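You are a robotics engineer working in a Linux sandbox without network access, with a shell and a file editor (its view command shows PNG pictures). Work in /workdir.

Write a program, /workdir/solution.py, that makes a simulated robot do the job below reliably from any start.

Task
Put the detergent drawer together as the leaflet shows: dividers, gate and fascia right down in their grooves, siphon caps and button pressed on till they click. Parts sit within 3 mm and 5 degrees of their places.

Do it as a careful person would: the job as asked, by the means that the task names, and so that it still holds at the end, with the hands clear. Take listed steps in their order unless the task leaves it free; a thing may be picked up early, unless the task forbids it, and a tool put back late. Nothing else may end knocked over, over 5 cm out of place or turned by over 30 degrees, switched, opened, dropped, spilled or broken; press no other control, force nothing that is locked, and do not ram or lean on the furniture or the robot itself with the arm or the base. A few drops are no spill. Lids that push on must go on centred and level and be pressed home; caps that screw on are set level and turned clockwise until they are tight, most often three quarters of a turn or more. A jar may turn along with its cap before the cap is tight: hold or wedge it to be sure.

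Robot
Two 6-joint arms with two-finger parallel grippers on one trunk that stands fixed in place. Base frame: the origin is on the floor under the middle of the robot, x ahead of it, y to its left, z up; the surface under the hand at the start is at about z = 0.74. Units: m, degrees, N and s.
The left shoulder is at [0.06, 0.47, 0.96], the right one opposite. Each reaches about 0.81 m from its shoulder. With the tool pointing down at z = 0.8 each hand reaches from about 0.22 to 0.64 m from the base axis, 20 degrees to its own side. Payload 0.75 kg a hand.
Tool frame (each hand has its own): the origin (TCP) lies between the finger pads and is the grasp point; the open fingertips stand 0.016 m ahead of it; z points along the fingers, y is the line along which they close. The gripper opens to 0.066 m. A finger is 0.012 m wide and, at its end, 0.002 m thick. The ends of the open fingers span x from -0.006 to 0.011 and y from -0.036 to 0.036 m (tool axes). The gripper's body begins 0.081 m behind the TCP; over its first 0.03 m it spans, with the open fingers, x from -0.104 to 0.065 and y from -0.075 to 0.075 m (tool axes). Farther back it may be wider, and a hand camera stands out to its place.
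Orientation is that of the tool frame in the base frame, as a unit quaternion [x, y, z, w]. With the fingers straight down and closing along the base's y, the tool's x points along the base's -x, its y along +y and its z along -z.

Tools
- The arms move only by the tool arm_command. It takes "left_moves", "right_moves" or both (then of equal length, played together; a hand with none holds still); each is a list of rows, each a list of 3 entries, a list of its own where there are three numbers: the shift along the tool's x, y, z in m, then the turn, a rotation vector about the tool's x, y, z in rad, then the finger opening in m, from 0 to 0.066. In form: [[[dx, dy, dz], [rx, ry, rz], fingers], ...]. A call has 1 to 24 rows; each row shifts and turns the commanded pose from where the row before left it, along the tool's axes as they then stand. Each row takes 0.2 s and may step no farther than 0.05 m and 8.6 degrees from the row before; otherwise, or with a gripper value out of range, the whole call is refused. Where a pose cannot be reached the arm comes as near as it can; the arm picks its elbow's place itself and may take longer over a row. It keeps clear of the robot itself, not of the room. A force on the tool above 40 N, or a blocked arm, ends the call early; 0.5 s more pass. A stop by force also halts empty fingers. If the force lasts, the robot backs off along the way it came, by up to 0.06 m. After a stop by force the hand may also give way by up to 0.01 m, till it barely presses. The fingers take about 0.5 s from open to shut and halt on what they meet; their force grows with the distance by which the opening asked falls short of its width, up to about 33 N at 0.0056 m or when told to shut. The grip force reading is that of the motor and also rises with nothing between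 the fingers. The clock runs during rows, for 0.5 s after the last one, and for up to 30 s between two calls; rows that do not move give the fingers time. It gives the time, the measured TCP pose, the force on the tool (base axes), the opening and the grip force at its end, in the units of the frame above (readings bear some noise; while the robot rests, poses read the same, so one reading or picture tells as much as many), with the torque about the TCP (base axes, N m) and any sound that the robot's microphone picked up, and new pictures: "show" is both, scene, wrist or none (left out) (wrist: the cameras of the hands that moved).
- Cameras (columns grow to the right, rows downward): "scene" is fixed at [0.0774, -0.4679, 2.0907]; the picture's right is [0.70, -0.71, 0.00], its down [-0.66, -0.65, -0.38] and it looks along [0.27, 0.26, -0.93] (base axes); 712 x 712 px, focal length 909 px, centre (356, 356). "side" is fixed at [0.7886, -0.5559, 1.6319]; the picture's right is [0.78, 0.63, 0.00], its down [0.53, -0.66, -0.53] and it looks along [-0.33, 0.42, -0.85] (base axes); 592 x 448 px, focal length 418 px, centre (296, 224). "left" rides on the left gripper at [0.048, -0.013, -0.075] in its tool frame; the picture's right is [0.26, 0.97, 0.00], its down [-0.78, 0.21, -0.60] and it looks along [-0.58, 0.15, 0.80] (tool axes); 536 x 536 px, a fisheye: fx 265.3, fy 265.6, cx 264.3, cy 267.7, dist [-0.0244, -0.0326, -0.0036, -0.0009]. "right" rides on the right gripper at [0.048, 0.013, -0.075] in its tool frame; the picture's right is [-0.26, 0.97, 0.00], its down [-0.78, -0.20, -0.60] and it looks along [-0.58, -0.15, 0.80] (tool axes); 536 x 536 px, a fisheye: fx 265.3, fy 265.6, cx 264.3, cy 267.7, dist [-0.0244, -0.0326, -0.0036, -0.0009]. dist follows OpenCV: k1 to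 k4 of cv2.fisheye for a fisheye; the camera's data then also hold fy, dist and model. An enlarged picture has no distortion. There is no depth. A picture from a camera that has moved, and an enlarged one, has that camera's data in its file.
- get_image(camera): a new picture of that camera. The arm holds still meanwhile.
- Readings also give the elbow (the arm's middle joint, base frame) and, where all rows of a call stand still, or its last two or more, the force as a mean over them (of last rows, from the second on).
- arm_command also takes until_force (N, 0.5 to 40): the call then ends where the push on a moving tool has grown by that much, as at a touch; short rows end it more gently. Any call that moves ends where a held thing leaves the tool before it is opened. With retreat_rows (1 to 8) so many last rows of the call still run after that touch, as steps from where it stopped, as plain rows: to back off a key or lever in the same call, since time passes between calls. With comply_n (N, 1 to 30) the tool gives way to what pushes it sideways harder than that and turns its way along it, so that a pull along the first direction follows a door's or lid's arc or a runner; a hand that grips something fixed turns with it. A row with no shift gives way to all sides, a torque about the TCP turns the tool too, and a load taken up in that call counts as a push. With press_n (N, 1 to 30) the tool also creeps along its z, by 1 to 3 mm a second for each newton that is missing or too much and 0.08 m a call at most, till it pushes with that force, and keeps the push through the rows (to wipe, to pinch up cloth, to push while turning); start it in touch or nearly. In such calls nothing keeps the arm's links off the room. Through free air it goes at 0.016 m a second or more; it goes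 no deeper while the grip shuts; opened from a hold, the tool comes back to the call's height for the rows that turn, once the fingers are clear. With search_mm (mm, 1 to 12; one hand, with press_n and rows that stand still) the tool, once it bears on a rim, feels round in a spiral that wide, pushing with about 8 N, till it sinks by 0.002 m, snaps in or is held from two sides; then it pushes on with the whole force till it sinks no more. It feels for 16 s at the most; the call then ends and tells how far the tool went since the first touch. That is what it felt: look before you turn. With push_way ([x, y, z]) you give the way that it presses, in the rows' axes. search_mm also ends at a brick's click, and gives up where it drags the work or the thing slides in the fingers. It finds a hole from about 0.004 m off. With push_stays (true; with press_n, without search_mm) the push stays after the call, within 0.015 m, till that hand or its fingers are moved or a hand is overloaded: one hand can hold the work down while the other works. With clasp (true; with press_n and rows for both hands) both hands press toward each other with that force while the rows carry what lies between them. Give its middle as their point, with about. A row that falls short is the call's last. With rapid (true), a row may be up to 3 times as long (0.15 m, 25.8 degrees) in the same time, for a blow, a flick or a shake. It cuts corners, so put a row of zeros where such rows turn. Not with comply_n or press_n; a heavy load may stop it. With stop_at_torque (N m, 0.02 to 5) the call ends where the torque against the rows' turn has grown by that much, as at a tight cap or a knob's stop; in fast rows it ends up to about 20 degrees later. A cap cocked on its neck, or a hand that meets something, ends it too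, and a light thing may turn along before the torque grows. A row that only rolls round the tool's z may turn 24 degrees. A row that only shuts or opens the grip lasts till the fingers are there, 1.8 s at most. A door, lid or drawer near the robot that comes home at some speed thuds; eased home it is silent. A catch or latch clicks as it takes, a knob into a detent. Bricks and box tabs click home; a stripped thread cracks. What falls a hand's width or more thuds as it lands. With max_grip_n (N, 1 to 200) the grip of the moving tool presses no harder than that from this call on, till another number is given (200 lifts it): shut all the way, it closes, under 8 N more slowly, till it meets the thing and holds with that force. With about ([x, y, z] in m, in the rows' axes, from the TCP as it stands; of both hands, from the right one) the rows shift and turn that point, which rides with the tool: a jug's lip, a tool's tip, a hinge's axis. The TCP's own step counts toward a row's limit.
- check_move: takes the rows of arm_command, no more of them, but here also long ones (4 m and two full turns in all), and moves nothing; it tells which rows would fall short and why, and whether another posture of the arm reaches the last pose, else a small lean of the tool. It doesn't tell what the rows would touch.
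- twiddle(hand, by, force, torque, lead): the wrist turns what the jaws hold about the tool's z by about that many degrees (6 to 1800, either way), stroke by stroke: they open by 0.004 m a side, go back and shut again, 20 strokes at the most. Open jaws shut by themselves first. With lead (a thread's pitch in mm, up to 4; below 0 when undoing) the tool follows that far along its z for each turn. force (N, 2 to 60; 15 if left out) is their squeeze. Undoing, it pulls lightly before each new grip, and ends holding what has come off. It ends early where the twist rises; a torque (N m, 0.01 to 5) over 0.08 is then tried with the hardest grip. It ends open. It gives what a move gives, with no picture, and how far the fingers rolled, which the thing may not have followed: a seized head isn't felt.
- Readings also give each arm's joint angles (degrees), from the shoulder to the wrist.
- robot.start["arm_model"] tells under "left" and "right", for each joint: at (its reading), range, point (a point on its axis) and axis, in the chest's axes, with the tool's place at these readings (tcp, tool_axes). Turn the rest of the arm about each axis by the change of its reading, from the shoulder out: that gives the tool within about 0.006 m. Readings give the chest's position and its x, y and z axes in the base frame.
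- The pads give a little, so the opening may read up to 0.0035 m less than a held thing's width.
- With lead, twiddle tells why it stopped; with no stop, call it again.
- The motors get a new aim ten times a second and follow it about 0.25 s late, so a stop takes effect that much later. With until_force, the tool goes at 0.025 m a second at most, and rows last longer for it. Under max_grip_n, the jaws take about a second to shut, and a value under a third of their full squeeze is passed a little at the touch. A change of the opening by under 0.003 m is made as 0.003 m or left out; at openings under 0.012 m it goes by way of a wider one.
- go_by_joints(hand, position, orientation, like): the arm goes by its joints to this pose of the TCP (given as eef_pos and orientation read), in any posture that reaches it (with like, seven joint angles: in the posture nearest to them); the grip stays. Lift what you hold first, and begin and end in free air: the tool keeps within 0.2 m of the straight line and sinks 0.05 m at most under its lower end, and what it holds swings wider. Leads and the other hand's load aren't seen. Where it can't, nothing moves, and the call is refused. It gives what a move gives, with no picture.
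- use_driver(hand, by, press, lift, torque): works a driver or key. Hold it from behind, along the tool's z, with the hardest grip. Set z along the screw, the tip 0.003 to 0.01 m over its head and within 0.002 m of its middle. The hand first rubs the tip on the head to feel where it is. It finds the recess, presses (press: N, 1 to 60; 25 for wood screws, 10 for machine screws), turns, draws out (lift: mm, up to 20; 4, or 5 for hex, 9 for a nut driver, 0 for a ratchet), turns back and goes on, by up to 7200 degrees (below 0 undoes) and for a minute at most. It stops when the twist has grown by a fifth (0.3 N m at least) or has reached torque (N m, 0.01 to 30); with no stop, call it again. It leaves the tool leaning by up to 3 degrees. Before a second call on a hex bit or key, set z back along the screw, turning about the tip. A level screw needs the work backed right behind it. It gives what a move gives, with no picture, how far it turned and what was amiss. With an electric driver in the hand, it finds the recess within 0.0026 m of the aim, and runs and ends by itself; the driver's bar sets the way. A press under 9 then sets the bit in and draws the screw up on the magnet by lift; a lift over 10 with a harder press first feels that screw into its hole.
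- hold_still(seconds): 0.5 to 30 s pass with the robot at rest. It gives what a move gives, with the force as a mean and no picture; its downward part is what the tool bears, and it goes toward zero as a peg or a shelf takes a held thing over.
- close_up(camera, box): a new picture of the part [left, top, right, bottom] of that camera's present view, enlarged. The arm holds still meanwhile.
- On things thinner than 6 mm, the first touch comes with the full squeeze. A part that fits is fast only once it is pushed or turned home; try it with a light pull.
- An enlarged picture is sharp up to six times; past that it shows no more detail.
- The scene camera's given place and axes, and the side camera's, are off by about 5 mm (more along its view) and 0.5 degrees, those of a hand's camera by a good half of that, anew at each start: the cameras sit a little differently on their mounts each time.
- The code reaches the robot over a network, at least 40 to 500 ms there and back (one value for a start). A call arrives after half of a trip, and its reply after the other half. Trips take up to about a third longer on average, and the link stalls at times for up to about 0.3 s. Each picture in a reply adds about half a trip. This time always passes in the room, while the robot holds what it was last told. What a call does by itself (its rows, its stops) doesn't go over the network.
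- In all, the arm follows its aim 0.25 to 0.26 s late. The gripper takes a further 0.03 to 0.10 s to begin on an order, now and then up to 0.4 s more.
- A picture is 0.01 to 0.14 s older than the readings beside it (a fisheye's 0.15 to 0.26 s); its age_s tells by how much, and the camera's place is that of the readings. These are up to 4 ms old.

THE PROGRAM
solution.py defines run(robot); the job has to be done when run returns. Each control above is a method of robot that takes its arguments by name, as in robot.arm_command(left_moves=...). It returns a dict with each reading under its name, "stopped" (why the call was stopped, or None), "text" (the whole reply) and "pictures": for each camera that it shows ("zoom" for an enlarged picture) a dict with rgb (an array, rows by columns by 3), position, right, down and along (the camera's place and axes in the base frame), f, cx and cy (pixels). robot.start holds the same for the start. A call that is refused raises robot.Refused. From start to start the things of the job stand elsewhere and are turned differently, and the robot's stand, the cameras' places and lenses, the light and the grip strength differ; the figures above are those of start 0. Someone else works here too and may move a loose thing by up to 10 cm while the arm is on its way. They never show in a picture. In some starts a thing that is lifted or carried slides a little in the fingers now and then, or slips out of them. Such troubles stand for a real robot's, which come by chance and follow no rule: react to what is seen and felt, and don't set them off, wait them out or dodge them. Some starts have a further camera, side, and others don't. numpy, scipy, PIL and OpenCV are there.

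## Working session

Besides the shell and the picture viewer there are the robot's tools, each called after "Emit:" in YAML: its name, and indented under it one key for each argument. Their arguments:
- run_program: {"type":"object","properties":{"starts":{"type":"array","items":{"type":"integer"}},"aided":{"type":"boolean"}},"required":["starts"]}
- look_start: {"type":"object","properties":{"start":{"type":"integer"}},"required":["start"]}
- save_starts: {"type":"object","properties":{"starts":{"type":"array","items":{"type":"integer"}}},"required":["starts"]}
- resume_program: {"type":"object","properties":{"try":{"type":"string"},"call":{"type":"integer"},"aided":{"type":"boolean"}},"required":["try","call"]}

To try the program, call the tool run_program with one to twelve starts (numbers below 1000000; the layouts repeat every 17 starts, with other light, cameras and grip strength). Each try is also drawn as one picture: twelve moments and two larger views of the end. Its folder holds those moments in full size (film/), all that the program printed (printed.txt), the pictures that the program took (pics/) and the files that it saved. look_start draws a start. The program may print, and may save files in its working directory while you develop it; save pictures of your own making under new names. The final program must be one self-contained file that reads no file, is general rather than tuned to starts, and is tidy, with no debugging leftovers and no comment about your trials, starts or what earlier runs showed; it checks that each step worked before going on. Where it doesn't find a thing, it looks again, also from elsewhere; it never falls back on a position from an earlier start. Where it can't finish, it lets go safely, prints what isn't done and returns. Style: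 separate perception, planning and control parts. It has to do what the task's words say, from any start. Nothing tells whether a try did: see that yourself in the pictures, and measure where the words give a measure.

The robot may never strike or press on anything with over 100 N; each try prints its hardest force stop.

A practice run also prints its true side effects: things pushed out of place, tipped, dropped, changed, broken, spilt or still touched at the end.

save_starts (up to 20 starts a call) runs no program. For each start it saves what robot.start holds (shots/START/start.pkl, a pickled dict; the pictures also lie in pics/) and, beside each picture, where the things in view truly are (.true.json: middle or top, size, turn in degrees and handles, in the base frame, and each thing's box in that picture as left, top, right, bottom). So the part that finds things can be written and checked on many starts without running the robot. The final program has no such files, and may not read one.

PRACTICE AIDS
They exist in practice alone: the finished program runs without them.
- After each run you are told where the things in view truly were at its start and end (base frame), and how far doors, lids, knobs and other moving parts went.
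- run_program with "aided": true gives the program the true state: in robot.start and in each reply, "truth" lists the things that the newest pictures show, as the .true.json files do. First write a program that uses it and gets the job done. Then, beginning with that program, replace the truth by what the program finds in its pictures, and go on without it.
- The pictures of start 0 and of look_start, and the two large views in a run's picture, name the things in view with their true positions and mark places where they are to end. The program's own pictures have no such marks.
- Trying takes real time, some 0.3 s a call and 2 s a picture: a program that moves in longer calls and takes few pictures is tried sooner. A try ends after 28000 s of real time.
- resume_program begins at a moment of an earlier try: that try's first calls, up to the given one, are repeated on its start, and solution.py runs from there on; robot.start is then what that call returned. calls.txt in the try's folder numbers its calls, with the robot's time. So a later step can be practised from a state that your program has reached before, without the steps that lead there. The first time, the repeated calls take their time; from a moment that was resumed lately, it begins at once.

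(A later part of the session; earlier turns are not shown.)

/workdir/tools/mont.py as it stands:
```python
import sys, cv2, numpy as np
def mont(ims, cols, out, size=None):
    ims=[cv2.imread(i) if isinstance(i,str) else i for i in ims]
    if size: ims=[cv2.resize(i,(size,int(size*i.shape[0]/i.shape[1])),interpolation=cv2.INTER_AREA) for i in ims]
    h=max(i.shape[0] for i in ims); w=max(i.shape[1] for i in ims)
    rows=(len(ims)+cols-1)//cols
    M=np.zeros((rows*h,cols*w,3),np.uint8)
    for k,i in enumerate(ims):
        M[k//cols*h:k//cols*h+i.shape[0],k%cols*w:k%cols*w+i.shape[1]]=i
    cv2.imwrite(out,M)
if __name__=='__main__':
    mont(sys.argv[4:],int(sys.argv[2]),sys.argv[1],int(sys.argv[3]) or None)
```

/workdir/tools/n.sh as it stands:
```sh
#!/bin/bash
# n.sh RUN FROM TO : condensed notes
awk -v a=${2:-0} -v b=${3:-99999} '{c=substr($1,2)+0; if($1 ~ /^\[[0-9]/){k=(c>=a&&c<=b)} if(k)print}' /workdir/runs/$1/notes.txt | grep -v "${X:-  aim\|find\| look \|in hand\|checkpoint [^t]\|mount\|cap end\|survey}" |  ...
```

```bash
cd /workdir; cat src/70_job.py
```

```text
# ======================================================================================
# Control: the job
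# ======================================================================================

class Job:
    def __init__(self, robot):
        self.robot, self.world = robot, World(robot)
        self.arms = [Arm(robot, "left"), Arm(robot, "right")]
        self.arms[0].partner, self.arms[1].partner = self.arms[::-1]
        self.steps, self.upset = leaflet_steps(), False

    # ---- getting about ----

    def go(self, arm, goal):
        """Takes one tool to a pose, with the other one out of the way."""
        if goal is not arm.rest:
            self.park(arm.partner)
        relief, arm.bound_for = Relief(self.world.obstacles()), goal
        goal = shifted(goal, Z * np.clip(relief.rise(goal[None], arm.opening, 4)[0] + 0.006, 0, 0.1))
        arm.trim = np.zeros(6)
        arm.follow(plan_way(arm, goal, relief), exact=False)

    def park(self, arm):
        if gap(arm.tool(), arm.rest)[0] > 0.04:
            self.go(arm, arm.rest)

    def find_mount(self, arm):
        views, widths = [], []
        for opening in (0.02, 0.045):
            arm.grip(opening)
            views.append(arm.camera.view(apply(arm.tool(), box((-0.02, 0.02), (-0.035, 0.035), (0, 0.02))), arm.width))
            widths.append(arm.width)
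        arm.camera.find_mount(views, widths)

    def see(self, arm, points, thing, **options):
        """Looks, and makes sure that a thing is there."""
        clear = 0.18 if thing.name == "button" else 0.28
        views = self.world.look(arm, points, **options)
        if thing.score < clear and "sought" not in options:
            views = self.world.look(arm, points, sought=thing, **options)
        if thing.score < clear:
            raise Trouble("the %s is not where it was" % thing.name)
        return views

    def post_watcher(self, holder):
        """Brings the free hand to where it sees the held part from the side; tells whether it got there."""
        watcher, drawer = holder.partner, self.world.drawer
        way = not watcher.holds and plan_side_view(watcher, holder, Relief(self.world.obstacles()))
        if not way:
            return False
        watcher.opening = WIDEST
        try:
            watcher.follow(way)
        except Trouble:
            note("watcher stopped")  #DEV
            self.free_hand(watcher)
            return False
        self.world.look(watcher, drawer.corners())
        return drawer.score > 0.35

    # ---- taking and letting go ----

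    def inspect(self, plan):
        """Has a close look at what is to be taken."""
        arm, thing = plan.arm, plan.thing
        arm.grip(WIDEST)
        self.go(arm, shifted(thing.pose() @ plan.grip, 0.07 * Z))
        region = cube(apply(thing.pose(), plan.grip[:3, 3]), 0.07)
        if thing.name in ("cap", "button"):
            self.world.look(arm, region, sought=thing)
            region = cube(thing.middle(), 0.035)
        self.see(arm, region, thing, sought=thing, doubted=True)
        if thing.name == "cap" and thing.lies():
            self.see_ends(arm, thing)
        thing.square_up()

    def see_ends(self, arm, cap):
        """Looks at a lying cap from beyond either end till it is clear which one is open."""
        for tool in plan_end_views(arm, cap):
            if cap.certainty < 0.7:
                self.go(arm, tool)
                self.world.look(arm, cube(cap.middle(), 0.06), cap.corners(), sought=cap, doubted=True)

    def take(self, plan):
        """Shuts the fingers on a thing, unless a last look shows that it lies otherwise; tells whether it did."""
        arm, thing, world = plan.arm, plan.thing, self.world
        note("take", thing.name, arm.side, round(plan.quality, 2), "lean", lean(thing.pose() @ plan.grip).round(), plan.grip[:3, 3] / MM, plan.width, plan.room)  #DEV

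        def grip(height=0.0):
            return shifted(thing.pose() @ plan.grip, height * Z)

        def lies_otherwise(**options):
            expected = grip()
            self.see(arm, cube(apply(grip(), FINGERTIP), 0.035), thing, **options)
            return not close_to(expected, grip(), 0.02, 15)

        if not close_to(arm.tool(), grip(0.07), 0.015, 5):
            self.go(arm, grip(0.07))
        arm.grip(plan.width + plan.room)
        arm.line(grip(0.028))
        doubted = thing.score < 0.45 or thing.name in ("button", "fascia")
        if lies_otherwise(sought=thing, doubted=doubted) or Relief(world.obstacles()).hand_rise(grip()[None], 0) > 0:
            note("lies otherwise")  #DEV
            arm.lift(0.045)
            return False
        clear = max(thing.corners()[:, 2].max() - apply(grip(), FINGERTIP)[2], 0.004) + 0.004
        arm.aim(grip(min(clear, 0.018)), -Z, FINGERTIP, 0.8)
        if lies_otherwise():
            note("lies otherwise")  #DEV
            arm.lift(0.06)
            return False
        if not self.lower_fingers(arm, grip(), afloat=thing.name in ("cap", "button")):
            raise Trouble("the fingers do not get to the %s" % thing.name)
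        arm.grip(0)
        note("gripped", difference(arm.tool() @ pose(FINGERTIP), grip() @ pose(FINGERTIP))[:3] / MM, arm.width)  #DEV
        if not arm.has(plan.width):
            arm.grip(plan.width + plan.room)
            raise Trouble("the fingers missed the %s" % thing.name)
        thing.grip, thing.may_seat, thing.astray = plan.grip, plan.seats, False
        arm.holds, arm.held_width = thing, plan.width
        thing.as_gripped = thing.between_pads(inverse(arm.tool()) @ thing.pose())
        thing.attach(arm.frame, thing.as_gripped)
        return True

    @staticmethod
    def lower_fingers(arm, goal, afloat):
        """Brings the open fingers down to a pose, or onto the floor just above it; tells whether they got there.

        Afloat, they keep off the floor: a finger that rubs on a board as it shuts drags that along.
        """
        trim, height, short, unloaded = arm.trim, afloat * MM, 0.0, arm.force()[2]
        for tries in range(8):
            miss = arm.aim(shifted(goal, height * Z), -Z, FINGERTIP, 0.6)
            blocked = norm(miss) > 0.005 and norm(arm.force()) > 18
            rubs = afloat and arm.force()[2] > unloaded + 2.5 and height < 0.0028
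            if blocked or not rubs and np.abs(miss @ goal[:3, :3]).max() < (1.1 + tries / 6) * MM:
                break
            if rubs or short > 0.0015 and -miss[2] > 0.75 * short:
                arm.trim, height, short = trim, height - min(miss[2], 0) + 0.0006 * rubs, 0.0
                note("floor", height / MM)  #DEV
                if height > 0.0045:
                    return False
            else:
                short = -miss[2]
        return norm(miss) < 0.004

    def pick_up(self, plan):
        arm, thing = plan.arm, plan.thing
        if not self.take(plan):
            return False
        if not self.draw_out(arm, 0.04):
            self.let_go(arm)
            raise Trouble("the %s sticks in its holder" % thing.name)
        self.world.look(arm, cube(thing.middle(), 0.06), thing.corners(), sought=thing, aloft=True)
        if not arm.has(plan.width):
            raise Trouble("the %s slipped from the fingers" % thing.name)
        return True

    def let_go(self, arm, parent=None):
        """Opens the fingers and lifts them off; what they held is then fixed to the parent frame."""
        thing = arm.holds
        T = thing.pose() if parent is None else inverse(parent.world()) @ thing.pose()
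        thing.attach(parent, T)
        thing.grip, arm.holds = None, None
        arm.grip(arm.held_width + ROOM_TO_LEAVE)
        arm.lift(0.035)

    def draw_out(self, arm, least=0.0):
        """Lifts the held part out of what it is in, lowering both if that comes along; tells whether it is free."""
        start, holder = arm.tool(), self.world.holder_of(arm.holds)
        depth = max(holder.corners()[:, 2].max() - arm.holds.corners()[:, 2].min(), 0) if holder else 0
        heights = [depth + 0.008] * bool(depth > 0.004) + [max(depth + 0.02, least)]

        def free_at(height):
            arm.line(shifted(start, height * Z), 0.03, exact=False)
            return not holder or not self.world.hangs(holder, arm.view(holder.corners()), start, arm.tool())

        for tries in range(3):
            if all(map(free_at, heights)):
                return True
            arm.line(start, 0.02)
        return False

    # ---- the three kinds of move ----

    def slide(self, plan):
        """Slides the drawer along the table."""
        arm, drawer = plan.arm, plan.thing
        note("slide to", plan.goal[:2, 3], heading(plan.goal[:3, 0]), len(plan.way))  #DEV
        if not self.take(plan):
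            return
        start = drawer.pose()
        tools = [shifted(T, 0.0015 * Z) @ inverse(drawer.frame.T) for T in [start] + plan.way[1:]]
        arm.follow([arm.calibration.joints_for(between(a, b, share))
                    for a, b in zip(tools, tools[1:]) for share in (1 / 3, 2 / 3, 1)])
        self.let_go(arm)
        drawer.frame.T = flat_pose(*drawer.pose()[:2, 3], TABLE, heading(drawer.pose()[:3, 0]))
        arm.grip(WIDEST)
        self.see(arm, drawer.corners(), drawer, sought=drawer)
        note("slid to", drawer.pose()[:2, 3], heading(drawer.pose()[:3, 0]))  #DEV

    def set_down(self, plan):
        """Puts the held part on the table, to take it anew."""
        arm, thing, world = plan.arm, plan.thing, self.world
        note("set down at", plan.goal[:3, 3], plan.goal[2, :3])  #DEV

        def tool(height):
            return shifted(plan.goal, height * Z) @ inverse(thing.frame.T)

        self.go(arm, tool(0.03))
        world.look(arm, cube(thing.middle() - 0.03 * Z, 0.1), thing.corners(), sought=thing, aloft=True)
        if gap(arm.tool(), tool(0.03))[1] > 60:
            raise Trouble("the %s is the other way round" % thing.name)
        arm.aim(tool(0.006), -Z, FINGERTIP, 0.9)
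        arm.aim(tool(-0.001), -Z, FINGERTIP, 0.0, back=0.009)
        self.let_go(arm)
        levelled = turned(thing.pose(), level(thing.pose()), thing.middle())
        thing.frame.T = come_to_rest(thing.kind, levelled, slabs(world.things))
        arm.grip(WIDEST)
        self.see(arm, cube(thing.middle(), 0.1), thing, sought=thing, doubted=True)
        thing.square_up()

    def insert(self, step, plan):
        """Starts the held part in its guide, slides it down as far as the fingers have room, and lets go."""
        arm, thing, drawer = plan.arm, plan.thing, self.world.drawer
        entry = Entry(step, plan, drawer)

        def look(**options):
            views = self.see(arm, entry.region(), drawer, detail=entry.detail(), **options)
            if watched and entry.depth() < 0.01:
                self.world.watch(arm.partner, thing, views[-1])
            note("rel", (entry.feet_from(entry.goal) - step.entry * Z).ravel() / MM, round(entry.off_line(), 1))  #DEV
            if not arm.has(arm.held_width):
                raise Trouble("the %s slipped from the fingers" % thing.name)

        step.goal = entry.goal
        for each in self.arms:
            each.heard_click = False
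        self.go(arm, entry.tool_aloft())
        checkpoint(self, "hover", plan=plan)  #DEV
        watched = False
        for attempt in range(4 if thing.name == "cap" and thing.certainty < 0.5 else 8):
            if attempt < 2 and step.tries and not watched:
                watched = self.post_watcher(arm)
            step.tries += 1
            look(sought=drawer, aloft=not watched)
            thing.may_seat &= gap(thing.frame.T, thing.as_gripped)[1] < 25
            if not thing.may_seat:
                raise Trouble("the %s is not the right way round in the fingers" % thing.name)
            note("try", step.tries, entry.approach.low / MM, watched)  #DEV
            self.line_up(arm, entry, look)
            if self.enter(arm, entry, look) and self.descend(arm, entry, look) or not self.draw_out(arm):
                break
            entry.vary()
            arm.line(entry.tool_aloft(), exact=False)
        else:
            thing.may_seat = not step.clicks
            raise Trouble("the %s does not enter its guide" % step.name)
        self.let_go(arm, drawer.frame)
        thing.frame.T, thing.seated, step.thing = step.goal, True, thing
        self.park(arm.partner)
        checkpoint(self, "released", plan=plan)  #DEV

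    @staticmethod
    def line_up(arm, entry, look):
        """Comes at the guide anew till the part stands just before it, and in line with it."""
        pivot = apply(entry.thing.frame.T, entry.feet.mean(0))
        arm.aim(entry.tool_before(0.009), entry.way(), pivot, 0.9)
        look()
        for tries in range(14):
            arm.aim(entry.tool_before(0.003 / -entry.approach.way[2]), entry.way(), pivot, 0.45)
            if entry.off_line() < 1 + tries / 14:
                look()
                if entry.off_line() < 1.15 + tries / 14:
                    return

    @staticmethod
    def enter(arm, entry, look):
        """Goes on into the mouth of the guide; tells whether the part is in it."""
        arm.advance(entry.way() * (entry.feet_from(entry.mouth)[0, 2] + entry.approach.depth) / -entry.approach.way[2])
        look(sought=entry.drawer)
        for least in (-0.001, 0.0025, 0.0035):
            if entry.depth() < 0.0015 and entry.depths().max() > least and not entry.tips_over():
                arm.advance(-0.003 * Z)
                look()
        return entry.depth() > 0.0015 and entry.in_guide() and not entry.hangs()

    def descend(self, arm, entry, look):
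        """Slides the part down as far as the fingers have room; tells whether it may be let go."""
        step, around = entry.step, Relief(self.world.obstacles())
        tool = entry.tool_for(entry.goal)
        rise = max(around.rise(tool[None], arm.held_width + room, 2)[0] for room in (0, ROOM_TO_LEAVE))
        rise = np.clip(rise, step.rests_at + 0.0005, step.release)
        note("down", rise)  #DEV
        if step.clicks:
            arm.advance(Z * min(rise + entry.depth() - step.entry, 0))
            return True
        arm.line(entry.tool_for(shifted(entry.goal, rise * Z)), 0.02)
        look(sought=entry.drawer)
        return entry.depth() > min(0.012, 0.3 * step.entry) and entry.in_guide()

    # ---- making sure ----

    def off_seat(self, arm, thing, seat):
        """Looks at a part in the drawer; tells how far it is from its seat: sideways and at its highest corner."""
        drawer, thing.frame.T = self.world.drawer, seat
        self.see(arm, cube(thing.middle(), 0.06), drawer, sought=drawer, checked=thing)
        moves = apply(thing.frame.T, thing.kind.corners) - apply(seat, thing.kind.corners)
        note("off seat", thing.name, round(thing.score, 2), moves.mean(0) / MM, moves[:, 2].max() / MM)  #DEV
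        return norm(moves.mean(0)[:2]), moves[:, 2].max()

    def clicked(self):
        return any(arm.heard_click for arm in self.arms)

    def press(self, step):
        """Pushes a part down with the shut fingertips, harder till it is home; tells the arm, and whether it is."""
        world, thing = self.world, step.thing

        def top():
            return apply(thing.pose(), thing.kind.top)

        def over(height):
            return shifted(tool, top() + height * Z - apply(tool, FINGERTIP))

        arm, tool = plan_press(self.arms, thing, Relief(world.obstacles()))
        self.go(arm, over(0.035))
        arm.grip(0)
        self.off_seat(arm, thing, step.goal)
        arm.aim(over(0.012), -Z, FINGERTIP, 0.8)
        self.see(arm, cube(top(), 0.05), world.drawer)
        for tries in range(6):
            arm.aim(over(0.004), -Z, FINGERTIP, 0.6)
            if norm((apply(arm.tool(), FINGERTIP) - top())[:2]) < (1.3 + tries / 3) * MM:
                break
        before = apply(arm.tool(), FINGERTIP)  #DEV
        for force in (9, 16, 23, 30) if step.clicks else (6, 12, 18):
            arm.press(force, 2)
            proud = (apply(arm.tool(), FINGERTIP) - apply(world.drawer.pose() @ step.goal, thing.kind.top))[2]
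            note("pressed", force, lean(tool).round(), (apply(arm.tool(), FINGERTIP) - before) / MM, arm.force(), "proud", round(proud / MM, 1))  #DEV
            home = self.clicked() if step.clicks else proud < 0.004
            if home:
                break
        arm.advance(0.05 * Z, 0.05)
        arm.anchor()
        arm.line(over(0.035), exact=False)
        return arm, home

    def secure(self, arm, step):
        """Checks the part that was put in, and presses it home if it needs that.

        Seen from above, a plate's height is known only roughly; in doubt it is pressed and felt.
        """
        felt_home = False
        for tries in range(3):
            if tries or not arm:
                arm, felt_home = self.press(step)
            aside, above = self.off_seat(arm, step.thing, step.goal)
            looks_home = step.thing.score > 0.2 and aside < 0.002 and above < max(0.002, 0.16 * step.entry * felt_home)
            if self.clicked() if step.clicks else looks_home:
                step.thing.frame.T, step.done = step.goal, True
                return
        raise Trouble("the %s is not right down" % step.name)

    def look_in_seat(self, step):
        """A part that was lost over its guide may have dropped into it."""
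        world, thing = self.world, Thing(step.name, step.goal)
        thing.attach(world.drawer.frame, step.goal)
        thing.seated = True
        others = [t for t in world.things
                  if t.seated or t.name != step.name or norm((t.middle() - thing.middle())[:2]) > 0.03]
        arm, tool = plan_press(self.arms, thing, Relief(world.obstacles()))
        arm.grip(WIDEST)
        self.go(arm, shifted(tool, 0.04 * Z))
        before, world.things = world.things, others + [thing]
        try:
            if self.off_seat(arm, thing, step.goal)[0] < 0.002 and thing.score > 0.35:
                step.thing = thing
        finally:
            if not step.thing:
                world.things = before
        step.goal = step.thing and step.goal

    # ---- the whole ----

    def do(self, step):
        """Gets a step's part into the drawer, sliding that or setting the part down on the way if need be."""
        done = []
        while len(done) < 10:
            what, plan = plan_next(self.world, self.arms, self.steps, step, done)
            done.append(what)
            if what == "slide":
                self.inspect(plan)
                self.slide(plan)
                continue
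            if not plan.arm.holds:
                self.inspect(plan)
                aim = step if what == "seat" else None
                plan = plan_again(self.world, plan, aim)
                plan = plan and self.pick_up(plan) and plan_again(self.world, plan, aim)
            if plan and what != "seat":
                self.set_down(plan)
            elif plan:
                self.insert(step, plan)
                self.secure(plan.arm, step)
                checkpoint(self, "done " + step.name)  #DEV
                return
        raise Trouble("the %s does not get to its place" % step.name)

    def make_sure_of(self, name):
        """Sees to it that a loose part of this name is known; looks again, more closely and from elsewhere."""
        world, parts = self.world, [step.name for step in self.steps]

        if not world.loose(name):
            self.start_afresh(zoom=5)
        for arm, tool in plan_search(world, self.arms) if not world.loose(name) else ():
            arm.grip(WIDEST)
            self.go(arm, tool)
            world.search_from(arm, parts)
            if world.loose(name):
                break
        if not world.loose(name):
            raise Trouble("the %s is nowhere to be seen" % name)

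    def prepare(self):
        for arm in self.arms:
            arm.anchor()
            self.find_mount(arm)
            self.park(arm)
        self.world.survey([step.name for step in self.steps])

    def free_hand(self, arm):
        """After a mishap: lifts a hand clear; it keeps a part that it still holds."""
        if not arm.anchored:
            arm.anchor()
        thing = arm.holds
        if thing and (thing.name == "drawer" or not arm.has(arm.held_width)
                      or self.world.holder_of(thing) and not self.draw_out(arm)):
            self.let_go(arm)
        elif not thing and arm.width > arm.opening + 0.0007:
            arm.grip(arm.width + ROOM_TO_LEAVE)
        if apply(arm.tool(), FINGERTIP)[2] < TABLE + 0.12:
            arm.lift(0.06, 0.04)
        self.park(arm)

    def start_afresh(self, zoom=3):
        for arm in sorted(self.arms, key=lambda arm: -arm.tool()[2, 3]):
            self.free_hand(arm)
        self.world.survey([step.name for step in self.steps], zoom)

    def put_away(self):
        """Sets down whatever part is in a hand."""
        for arm in self.arms:
            if arm.holds:
                plan = plan_putting_away(self.world, arm)
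                self.set_down(plan)

    def persist(self, action, tries):
        """Tries an action till it goes through, starting afresh after each mishap; tells whether it did."""
        for attempt in range(tries):
            try:
                if self.upset:
                    self.start_afresh(zoom=3 + attempt // 2 % 2)
                self.upset = False
                action()
                return True
            except Exception as trouble:
                if not isinstance(trouble, Trouble): note(__import__("traceback").format_exc())  #DEV
                note("TROUBLE", trouble)  #DEV
                print(trouble)
                self.upset = True
                for arm in self.arms:
                    arm.snags += [arm.bound_for] * (arm.bound_for is not arm.rest)
                    arm.bound_for = arm.rest
                checkpoint(self, "trouble")  #DEV
        return False

    def carry_out(self, step):
        if step.goal is not None and not step.thing and not any(arm.holds for arm in self.arms):
            self.look_in_seat(step)
        if step.thing:
            plan = step.name == "fascia" and plan_freeing(self.world, self.arms, step)
            if plan:
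                self.inspect(plan)
                self.slide(plan)
            self.secure(None, step)
        else:
            self.make_sure_of(step.name)
            self.do(step)

    def run(self):
        self.persist(self.prepare, 3)
        checkpoint(self, "surveyed")  #DEV
        self.carry_on()

    def carry_on(self):
        for step in self.steps:
            if not step.done and not self.persist(lambda: self.carry_out(step), 9):
                break
        self.persist(self.put_away, 3)
        self.persist(self.start_afresh, 2)
        missing = [step.name for step in self.steps if not step.done]
        print("Not done: " + ", ".join(missing) if missing else "The drawer is put together.")
```

```bash
cd /workdir; cat exp/ld2.py; cat exp/btn3.py; grep -n "checkpoint" runs/067_start200/notes.txt | tail -12; grep -n "^def search" -A45 src/30_edges.py
```

```text
# replays a run offline from a checkpoint up to a call, with the present source
import sys,glob,os;sys.path.insert(0,'tools')
from dev import *
G=load_src();globals().update({k:v for k,v in G.items() if k[:2]!='__'})
class Stop(BaseException): pass
class Rep:
    Refused=KeyError
    def __init__(s,run,first,last):
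        s.i,s.last,s.L,s.files=first,last,readlog(run),{}
        s.start=s.L[0][2]
        for name,tag in (('close_up','zoom'),('get_image','scene')):
            fs=sorted(glob.glob(run+'/pics/*_%s.png'%tag),key=lambda f:int(os.path.basename(f).split('_')[0]))
            s.files.update(zip([i for i,e in enumerate(s.L) if e[0]==name][::-1],fs[::-1]))
    def __getattr__(s,name):
        def f(**kw):
            s.i+=1;G['_dev']['calls']=s.i
            if s.i>s.last or s.L[s.i][0]!=name: print('stop at',s.i,name);raise Stop
            r=dict(s.L[s.i][2])
            if s.i in s.files: r['pictures']={k:dict(v,rgb=cv2.imread(s.files[s.i])[:,:,::-1].copy()) for k,v in r['pictures'].items()}
            return r
        return f
if __name__=='__main__':
    run,a,b='/workdir/runs/'+sys.argv[1],int(sys.argv[2]),int(sys.argv[3])
    os.makedirs('/tmp/rep',exist_ok=True);os.chdir('/tmp/rep')
    G['_dev']['on']=True;G['_dev']['f']=sys.stdout;G['checkpoint']=lambda *a,**k:None
    if len(sys.argv)>4: exec(sys.argv[4],G)
    J,_=G['restore'](Rep(run,a,b),run+'/state%03d.pkl'%a)
    try: J.carry_on()
    except Stop: pass
import sys;sys.path.insert(0,'exp')
from cross import *
for run in sys.argv[1:]:
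    for n,d,f in looks(run):
        B=[t for t in d['things'] if t[0]=='button' and not t[2] and not t[3]]
        if not B or d['tool'] is None or norm(B[0][1][:3,3]-d['tool'][:3,3])>0.11: continue
        tool,v,th,D=rebuild(d,f);b=[t for t in th if t.name=='button'][0]
        if not b.lies(): continue
        T=b.pose();oth=[t for t in th if t is not b]
        def tryat(P):
            b.frame.T=P;b.loosen(8,3,1,8);o=fit([v],[b],[b.frame],th,0.003);return o.score(b),o.merit(b),likeness(v,b,th)
        here=tryat(T)
        if here[0]==0: continue
        rev=tryat(turned(T,rot(Z,180),apply(T,(0,0,0.019))))
        b.frame.T=T;px=v.project(b.middle())
        clip=(v.sample(px+np.array(box(np.linspace(-1,1,9),np.linspace(-1,1,9),(0,)))[:,:2]*0.02*v.f/norm(b.middle()-v.frame.world()[:3,3])).min(-1)>235).mean()
        print(run[-7:],n,'here %.2f %.1f %.2f'%here,' rev %.2f %.1f %.2f'%rev,' white %.2f'%clip,'<<<' if rev[1]+40*rev[2]>here[1]+40*here[2] else '')
682:[672 1234s] checkpoint hover
703:[686 1257s] checkpoint released
706:[687 1257s] checkpoint done cover
738:[730 1357s] checkpoint trouble
773:[788 1493s] checkpoint trouble
802:[838 1614s] checkpoint trouble
831:[888 1736s] checkpoint trouble
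858:[932 1840s] checkpoint trouble
893:[990 1993s] checkpoint trouble
925:[1043 2133s] checkpoint trouble
962:[1105 2305s] checkpoint trouble
990:[1152 2422s] checkpoint trouble
351:def search(view, targets, frames, others, reach, roll):
352-    """Like fit, for edges that may lie far off: up to reach (m at the targets) and roll (degrees)."""
353-    groups = lay_out([view], targets, others, 11, 0)
354-    start, best = [frame.T for frame in frames], None
355-    if sum(len(g.points) for g in groups) < 6:
356-        return
357-    distance = np.median([norm(g.body.middle() - view.frame.world()[:3, 3]) for g in groups])
358-    matches, cell = sweep(view, groups, min(reach * view.f / distance, 250), roll)
359-    for moves in matches:
360-        for frame, T in zip(frames, start):
361-            frame.T = T
362-        for _ in range(4):
363-            improve(groups, frames, [((move * g.normal).sum(1) - g.offsets(), g.weight / (4 * cell) ** 2)
364-                                     for g, move in zip(groups, moves)])
365-        outcome = fit([view], targets, frames, others, 3 * cell * distance / view.f, 0.002)
366-        merit = sum(outcome.merit(target) for target in targets)
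367-        if best is None or merit > best[0]:
368-            best = merit, [frame.T for frame in frames]
369-    for frame, T in zip(frames, best[1]):
370-        frame.T = T
371-
372-
373-def fit(views, targets, frames, others=(), reach=0.004, finest=0.0011):
374-    """Moves the frames till the targets' edges lie on those of the views, coarse to fine."""
375-    reaches = [reach]
376-    while reaches[-1] > finest:
377-        reaches.append(reaches[-1] / 2.5)
378-    for r in reaches:
379-        groups = lay_out(views, targets, others, 7 if r == reaches[-1] else 11, r)
380-        information = settle(groups, frames, (0.5, 0.5, 0.4, 0.3, 0.25, 0.2, 0.15, 0.15))
381-    return Fit(groups, frames, information)
382-
383-
384-class Fit:
385-    """The outcome of a fit."""
386-
387-    def __init__(self, groups, frames, information):
388-        self.groups, self.frames = groups, frames
389-        self.covariance = np.linalg.inv(information)
390-
391-    def _tally(self, body, chosen):
392-        rows = [(g.weight * chosen(g), g.support(1.2 * g.pitch)) for g in self.groups if g.body is body]
393-        return sum(weight.sum() for weight, _ in rows), sum(weight @ support for weight, support in rows)
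394-
395-    def amount(self, body):
396-        return self._tally(body, lambda edges: 1)[0]
```

```bash
cd /workdir; tools/n.sh 067_start196 0 9999 | grep -v "watched\|hangs\|faces" | cut -c1-130 | awk '/short divider|TROUBLE|button|try /' | head -120
```

```text
[49 133s] try 1 [111.5 0. 0. ] False
[62 159s] next short divider -1.4 -1.4 best -1.1
[66 176s] take short divider left -1.57 lean 14.0 [-4.52 0. 41.04] 0.003 0.013
[82 213s] try 1 [ 0. -26.5 0. ] False
[93 235s] off seat short divider 0.55 [-0.08 -0.08 1.92] 1.998
[93 235s] next short divider None -inf best -inf
[93 235s] TROUBLE there is no way to get the short divider to its place
[105 253s] next short divider None -inf best -inf
[105 253s] TROUBLE there is no way to get the short divider to its place
[120 253s] next short divider None -inf best -inf
[120 253s] TROUBLE there is no way to get the short divider to its place
[135 253s] next short divider None -inf best -inf
[135 253s] TROUBLE there is no way to get the short divider to its place
[144 253s] next short divider -3.0 -2.9 best -1.0
[147 357s] take short divider left -3.46 lean 26.0 [-5.27 0. 40.4 ] 0.003 0.013
[168 408s] try 1 [ 0. -26.5 0. ] False
[181 436s] off seat short divider 0.71 [0.03 0.01 1.8 ] 1.834
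[222 560s] try 1 [ 0. -26.5 0. ] False
[260 641s] try 1 [0. 0. 0.] False
[334 802s] try 1 [0. 0. 0.] False
[381 906s] try 1 [60. 0. 0.] False
[392 928s] next button -6.3 -5.8 best -5.8
[396 939s] take button right -7.86 lean 33.0 [-16.96 0. 25.09] 0.022 0.008
[413 985s] try 1 [0. 0. 0.] False
[437 1030s] try 2 [0. 0. 0.] True
[462 1077s] try 3 [0. 0. 0.] True
[503 1151s] try 4 [0. 0. 0.] True
[537 1211s] try 5 [0. 0. 0.] True
[577 1283s] try 6 [0. 0. 0.] True
[606 1334s] try 7 [0. 0. 0.] True
[631 1378s] try 8 [0. 0. 0.] True
[665 1446s] TROUBLE the button does not enter its guide
[679 1465s] next button None -inf best -inf
[689 1505s] next button -6.1 -6.0 best -4.6
[693 1515s] take button right -4.55 lean 38.0 [-7.42 0. 29.22] 0.022 0.013
[714 1567s] try 9 [0. 0. 0.] True
[733 1618s] off seat button 0.51 [0.04 0.06 1.54] 1.655
[737 1630s] off seat button 0.42 [-0.38 -0.03 1.27] 1.354
[745 1647s] off seat button 0.35 [-0.26 -0.07 0.56] 0.625
[766 1699s] try 1 [ 0. -63. 0.] False
```

```bash
cd /workdir; X="  aim\|mount\|cap end" W=200 tools/n.sh 067_start196 0 150 | grep -i "short\|survey\|TROUBLE\|look" | cut -c1-260 | head -70; X="  aim\|mount\|cap end\|watched\|hangs" W=200 tools/n.sh 067_start196 392 470
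```

```text
[21 24s] find short divider 0.56 [ 0.77 -0.13 0.75] [0.13 0.99 0.05]
[21 24s] find short divider 0.6 [0.49 0.25 0.77] [-0.01 0.02 1. ]
[21 24s] survey [('drawer', (0.75)), ('siphon board', (0.71)), ('divider board', (0.61)), ('leaflet', (0.37)), ('cover', (0.79)), ('gate', (0.65)), ('cap', (0.81)), ('cap', (0.65)), ('button', (0.6)),
[21 24s] checkpoint surveyed
[24 63s] look 1 [ 4.04 3.53 0.95 0.06 -0.23 -1.11] drawe:0.49 sipho:0.64 cover:0.79 long :0.69
[29 81s] look 2 [ 0.46 -0.45 -0.07 0.19 0.41 0. ] sipho:0.57 cover:0.54 long :0.72
[34 101s] look 3 [ 0.38 0.11 -0.13 0.28 0.02 -0.08] drawe:0.51 sipho:0.67 cover:0.79 long :0.68
[37 108s] look 4 [-0.93 1.25 -0.31 1.36 0.06 0.41] sipho:0.64 cover:0.43 long :0.68
[39 112s] look 5 [-0.02 -0.01 -0.26 0.21 -0.08 0.04] sipho:0.67 cover:0.57 long :0.59
[47 123s] look 6 [ 0.01 -0.54 0.3 -0.74 0.25 -0.21] drawe:0.20 sipho:0.64 divid:0.10 cover:0.81 gate:0.00 long :0.81 fasci:0.00 short:0.02
[49 133s] look 7 [ 0.08 -0.11 -1.05 -0.24 -0.39 -0.01] drawe:0.68 sipho:0.59 divid:0.61 cover:0.55 gate:0.48 long :0.79
[51 137s] look 8 [-0.9 -1. -0.04 0.12 0.09 0.06] drawe:0.71 sipho:0.68 divid:0.62 cover:0.17 gate:0.48 long :0.73
[53 141s] look 9 [-0.12 -0.13 0.03 -0.02 0.09 -0.08] drawe:0.71 sipho:0.72 divid:0.61 long :0.72
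[55 144s] look 10 [-0.02 -0.05 -0.27 -0.01 0.03 -0.05] drawe:0.71 sipho:0.73 divid:0.61 long :0.72
[57 148s] look 11 [-0.05 -0.4 0.11 -0.07 0.01 0.09] drawe:0.70 sipho:0.78 divid:0.54 long :0.70
[59 153s] look 12 [-0.05 0.01 -0.3 -0.09 -0.23 0.12] drawe:0.64 sipho:0.73 divid:0.65 long :0.63
[62 159s] look 13 [ 0.3 -0.32 0.05 0.05 0.03 -0.11] drawe:0.70 sipho:0.77 divid:0.60 long :0.66
[62 159s] next short divider -1.4 -1.4 best -1.1
[66 176s] look 14 [-5.09 11.96 -5.25 -2.73 2.6 -0.9 ] drawe:0.62 divid:0.72 gate:0.50 long :0.64 fasci:0.49 short:0.74
[66 176s] take short divider left -1.57 lean 14.0 [-4.52 0. 41.04] 0.003 0.013
[69 183s] look 15 [-0.54 0.11 0.28 0. -0. 0.09] divid:0.66 gate:0.39 short:0.47
[71 186s] look 16 [-0.11 0.16 0.58 -0.12 -0.06 -0.01] divid:0.69 gate:0.43 short:0.42
[79 198s] look 17 [ 0.05 0.22 -0.61 -0.07 -0.1 0.07] drawe:0.66 divid:0.59 short:0.36
[82 213s] look 18 [ 1.43 0.17 -0.24 0.4 0.4 0.09] drawe:0.67 long :0.71 short:0.46
[84 217s] look 19 [ 0.58 0.43 0.05 0. -0.09 0.04] drawe:0.67 long :0.62 short:0.50
[86 220s] look 20 [-0.16 -0.03 -0.01 -0.12 0.03 -0. ] drawe:0.65 long :0.71 short:0.53
[88 224s] look 21 [-0.36 0.11 0.08 0.18 0.5 0.05] drawe:0.64 long :0.66 short:0.54
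[90 229s] look 22 [ 0.88 0.15 -0.3 -0.16 -0.12 -0.18] drawe:0.67 long :0.67 short:0.49
[93 235s] look 23 [ 0.21 0.08 -0.13 0.02 -0.02 -0.14] drawe:0.68 divid:0.81 long :0.65 short:0.55
[93 235s] off seat short divider 0.55 [-0.08 -0.08 1.92] 1.998
[93 235s] checkpoint done short divider
[93 235s] next short divider None -inf best -inf
[93 235s] TROUBLE there is no way to get the short divider to its place
[93 235s] checkpoint trouble
[105 253s] find short divider 0.53 [ 0.77 -0.13 0.74] [ 0. 1. -0.]
[105 253s] survey [('drawer', (0.76)), ('long divider', (0.65)), ('short divider', (0.55)), ('siphon board', (0.77)), ('divider board', (0.63)), ('leaflet', (0.37)), ('cover', (0.79)), ('gate', (0.63)
[105 253s] next short divider None -inf best -inf
[105 253s] TROUBLE there is no way to get the short divider to its place
[105 253s] checkpoint trouble
[120 253s] find short divider 0.56 [ 0.77 -0.13 0.75] [0.13 0.99 0.06]
[120 253s] survey [('drawer', (0.72)), ('long divider', (0.65)), ('short divider', (0.55)), ('siphon board', (0.75)), ('divider board', (0.61)), ('leaflet', (0.36)), ('cover', (0.75)), ('gate', (0.64)
[120 253s] next short divider None -inf best -inf
[120 253s] TROUBLE there is no way to get the short divider to its place
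[120 253s] checkpoint trouble
[135 253s] find short divider 0.56 [ 0.77 -0.13 0.75] [0.13 0.99 0.05]
[135 253s] survey [('drawer', (0.72)), ('long divider', (0.65)), ('short divider', (0.55)), ('siphon board', (0.76)), ('divider board', (0.61)), ('leaflet', (0.36)), ('cover', (0.72)), ('gate', (0.63)
[135 253s] next short divider None -inf best -inf
[135 253s] TROUBLE there is no way to get the short divider to its place
[135 253s] checkpoint trouble
[144 253s] find short divider 0.57 [0.49 0.18 0.77] [-0.01 0.01 1. ]
[144 253s] survey [('drawer', (0.77)), ('long divider', (0.65)), ('short divider', (0.55)), ('siphon board', (0.77)), ('divider board', (0.64)), ('leaflet', (0.4)), ('cover', (0.8)), ('gate', (0.64)),
[144 253s] next short divider -3.0 -2.9 best -1.0
[147 357s] look 24 [ 1.17 0.21 -0.55 -0.53 -0.33 -0.28] divid:0.71 short:0.37
[147 357s] take short divider left -3.46 lean 26.0 [-5.27 0. 40.4 ] 0.003 0.013
[392 928s] look 92 [-0.26 -0.05 -0.26 -0.03 -0.03 0.15] drawe:0.67 long :0.48 sipho:0.54 cover:0.76 gate:0.40
[392 928s] off seat cover 0.76 [0.48 0.42 0.47] 0.987
[392 928s] checkpoint done cover
[392 928s] next button -6.3 -5.8 best -5.8
[395 939s] lengthwise drawer [-4.76 0.05] [-4. -4. -4. 2. 2. -3. -5. -6. -7. -7. -7.]
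[395 939s] look 93 [ 0.05 -0.11 0.54 -0.04 -0.16 0.05] drawe:0.40 sipho:0.72 butto:0.52
[396 939s] look 94 [ 0.42 0.64 -1.08 0.27 0.23 0.19] sipho:0.61 butto:0.60
[396 939s] take button right -7.86 lean 33.0 [-16.96 0. 25.09] 0.022 0.008
[399 952s] look 95 [-0.98 -0.03 -0.29 0.2 1.02 0.4 ] sipho:0.76 butto:0.59
[401 962s] look 96 [ 0.14 0.22 -0.03 0.35 0.51 0.36] sipho:0.74 butto:0.54
[403 966s] gripped [ 0.76 -1.46 1.11] 0.021
[409 973s] in hand [ 0.59 -0.24 -3.73 -2.15 -1.98 -0.37]
[409 973s] look 97 [-0.41 1.25 -0.41 0.8 0.29 0.4 ] sipho:0.71 butto:0.55
[411 985s] checkpoint hover
[413 985s] in hand [0. 0. 0. 0. 0. 0.]
[413 985s] look 98 [-0.92 -0.77 1.26 0.43 -0.2 -0.42] drawe:0.52 long :0.32 divid:0.72 cover:0.77 gate:0.69 butto:0.39
[413 985s] rel [-4.99 1.65 30.4 -4.99 1.65 30.4 ] 7.1
[413 985s] try 1 [0. 0. 0.] False
[416 990s] look 99 [-0.5 -0.47 -1.56 0.2 1.11 0.22] drawe:0.39 long :0.08 divid:0.11 cover:0.40 butto:0.34 fasci:0.20
[416 990s] rel [ 2.99 1.45 10.53 2.99 1.45 10.53] 4.3
[422 1003s] look 100 [-0.1 -0.24 -0.24 0.14 0.63 -0.04] drawe:0.40 long :0.16 cover:0.42 butto:0.35 fasci:0.24
[422 1003s] rel [0.16 0.07 2.94 0.16 0.07 2.94] 0.2
[425 1007s] in hand [0. 0. 0. 0. 0. 0.]
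[425 1007s] look 101 [-0.03 -0.01 -0.01 0.01 0.11 0. ] drawe:0.39 long :0.15 cover:0.41 butto:0.25
[425 1007s] rel [-2.56 1.98 0.97 -2.56 1.98 0.97] 3.7
[428 1012s] look 102 [-0.01 0.15 -0.38 -0.02 -0.17 -0.03] drawe:0.38 long :0.13 cover:0.42 butto:0.29
[428 1012s] rel [-3.08 2.48 1. -3.08 2.48 1. ] 4.4
[434 1030s] look 103 [-0.01 -0.57 0.03 0.18 -0.31 -0.02] drawe:0.69 long :0.45 short:0.37 sipho:0.70 cover:0.72 gate:0.43 butto:0.54
[436 1030s] in hand [0. 0. 0. 0. 0. 0.]
[436 1030s] look 104 [-1.05 -0.31 0.38 0.18 -0.96 -0.4 ] drawe:0.50 long :0.28 divid:0.69 cover:0.77 gate:0.66 butto:0.41
[437 1030s] look 105 [-0.84 1.41 -0.24 0.35 0.2 -0.14] drawe:0.50 cover:0.77 butto:0.41
[437 1030s] rel [-3.09 0.88 30.22 -3.09 0.88 30.22] 4.4
[437 1030s] try 2 [0. 0. 0.] True
[440 1040s] look 106 [ 0.46 0.23 -1.44 -0.13 1.13 0.11] drawe:0.43 long :0.07 cover:0.39 butto:0.38
[441 1040s] look 107 [-0.73 -0.12 -2.47 -0.13 -0.1 0.06] drawe:0.43 cover:0.39 butto:0.38
[441 1040s] rel [ 5.49 -0.54 9.77 5.49 -0.54 9.77] 7.8
[445 1049s] look 108 [ 0.35 -0.08 0.05 0.05 0.41 0.03] drawe:0.42 long :0.16 cover:0.40 butto:0.34
[446 1049s] look 109 [-0.02 0.48 -0.25 0.14 -0. 0.01] drawe:0.42 cover:0.40 butto:0.34
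[446 1049s] rel [0.64 0.43 1.96 0.64 0.43 1.96] 0.9
[449 1056s] in hand [0. 0. 0. 0. 0. 0.]
[449 1056s] look 110 [-0.08 -0.02 -0.05 0.01 0.01 -0.01] drawe:0.38 long :0.15 cover:0.41 butto:0.34
[450 1056s] look 111 [ 0.36 -0.25 -0.07 -0.15 -0.06 0.06] drawe:0.38 cover:0.41 butto:0.34
[450 1056s] rel [-2.23 2.17 0.29 -2.23 2.17 0.29] 3.2
[453 1062s] look 112 [ 0.07 0.14 -0.42 0.02 -0.01 -0.02] drawe:0.38 long :0.14 cover:0.42 butto:0.17
[454 1062s] look 113 [ 0.08 0.44 0.27 0.02 0.01 -0.01] drawe:0.38 cover:0.42 butto:0.17
[454 1062s] rel [-2.77 2.05 0.09 -2.77 2.05 0.09] 4.0
[461 1077s] in hand [0. 0. 0. 0. 0. 0.]
[461 1077s] look 114 [ 0.22 0.1 0.76 0.07 -0.79 -0.08] drawe:0.48 long :0.19 divid:0.29 cover:0.76 gate:0.60 butto:0.38 fasci:0.30
[462 1077s] look 115 [ 0.71 -0.53 2.71 0.17 0.25 -0.19] drawe:0.48 cover:0.76 butto:0.38
[462 1077s] rel [-5.03 0.48 32.41 -5.03 0.48 32.41] 4.7
[462 1077s] try 3 [0. 0. 0.] True
[465 1084s] look 116 [-0.3 -0.21 -1.75 0.03 1.07 -0.09] drawe:0.45 long :0.07 cover:0.39 gate:0.06 butto:0.38
[466 1084s] look 117 [-0.54 0.24 -1.44 -0.17 -0.07 0.04] drawe:0.45 cover:0.39 butto:0.38
[466 1084s] rel [1.36 0.83 9.08 1.36 0.83 9.08] 4.4
```

```bash
cd /workdir; ls runs/067_start196/pics | head -20; grep "find leaflet" runs/067_start196/notes.txt | head; grep -h "find leaflet" runs/06*/notes.txt | awk '{print $5}' | sort -n | awk '{a[NR]=$1} END{print a[1],a[int(NR/10)],a[int(NR/2)],a[NR]}'; grep -h "\] find " runs/06*/notes.txt | grep -v "leaflet\|board" | sed 's/.*find //; s/\[ */ /g' | awk '{for(i=1;i<=NF;i++) if($i ~ /^[0-9]/){s=$i;x=$(i+1);break} if(s>0.27 && x>0.6) print}' | cut -c1-60 | sort | uniq -c | sort -k1 -n -r | head -30; grep -n "SHOULDER\|shoulder" src/*.py | head
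```

```text
000_left.json
000_left.png
000_right.json
000_right.png
000_scene.json
000_scene.png
000_side.json
000_side.png
003_zoom.json
003_zoom.png
006_zoom.json
006_zoom.png
011_zoom.json
011_zoom.png
014_zoom.json
014_zoom.png
017_scene.json
017_scene.png
018_zoom.json
018_zoom.png
[21 24s] find leaflet 0.37 [0.81 0.34 0.87] [-0. -0.  1.]
[105 253s] find leaflet 0.37 [0.81 0.34 0.87] [-0. -0.  1.]
[120 253s] find leaflet 0.36 [0.81 0.34 0.87] [-0. -0.  1.]
[135 253s] find leaflet 0.36 [0.81 0.34 0.87] [-0. -0.  1.]
[144 253s] find leaflet 0.4 [0.68 0.06 0.87] [-0. -0.  1.]
[679 1465s] find leaflet 0.48 [0.68 0.06 0.87] [-0.01 -0.    1.  ]
[792 1742s] find leaflet 0.5 [0.68 0.06 0.87] [-0.01 -0.01  1.  ]
0.36 0.58 0.65 0.83
      2 short divider 0.56  0.77 -0.13  0.75]  0.13 0.99 0.05]
      1 short divider 0.56  0.77 -0.13  0.75]  0.13 0.99 0.06]
      1 short divider 0.53  0.77 -0.13  0.74]  0.  1. -0.]
      1 short divider 0.38  0.64 -0.13  0.74]  -0.09  1.   -0.03]
      1 long divider 0.73  0.63 -0.44  0.77]  -0.    0.01  1.  ]
      1 long divider 0.67  0.63 -0.45  0.77]  0. 0. 1.]
      1 long divider 0.67  0.62 -0.44  0.77]  0. 0. 1.]
      1 cap 0.76  0.62 -0.37  0.75]  -1.    0.01  0.01]
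src/20_kinematics.py:6:    """One arm: turn, shoulder, elbow, forearm roll, wrist and tool roll, in radians."""
src/20_kinematics.py:10:        self.shoulder = points[1]
src/20_kinematics.py:26:        elbow = self.shoulder + self.upper * (base @ exp_rot(Y * (q[1] + self.bend)))[:, 2]
src/20_kinematics.py:31:        points = np.array([self.shoulder, self.shoulder, elbow, wrist, wrist, wrist])
src/20_kinematics.py:46:        wrist = T[..., :3, 3] - self.hand * R[..., 2] - self.shoulder
src/50_planning.py:64:    radius = np.hypot(x - arm.kinematics.shoulder[0], y - arm.kinematics.shoulder[1])
src/50_planning.py:214:    """Poses that put the shut fingertips on these points, leaning away from the shoulder, and their quality."""
src/50_planning.py:215:    outward = unit((tops - arm.kinematics.shoulder) * (1, 1, 0))
src/60_arm.py:21:        self.rest = pose(self.kinematics.shoulder + inward @ (0.25, 0, 0.11), inward @ DOWN)
```

```bash
cd /workdir; python3 tools/mont.py view/a.png 2 800 runs/067_start196/pics/017_scene.png runs/067_start196/pics/018_zoom.png
```

```text
(no output)
```

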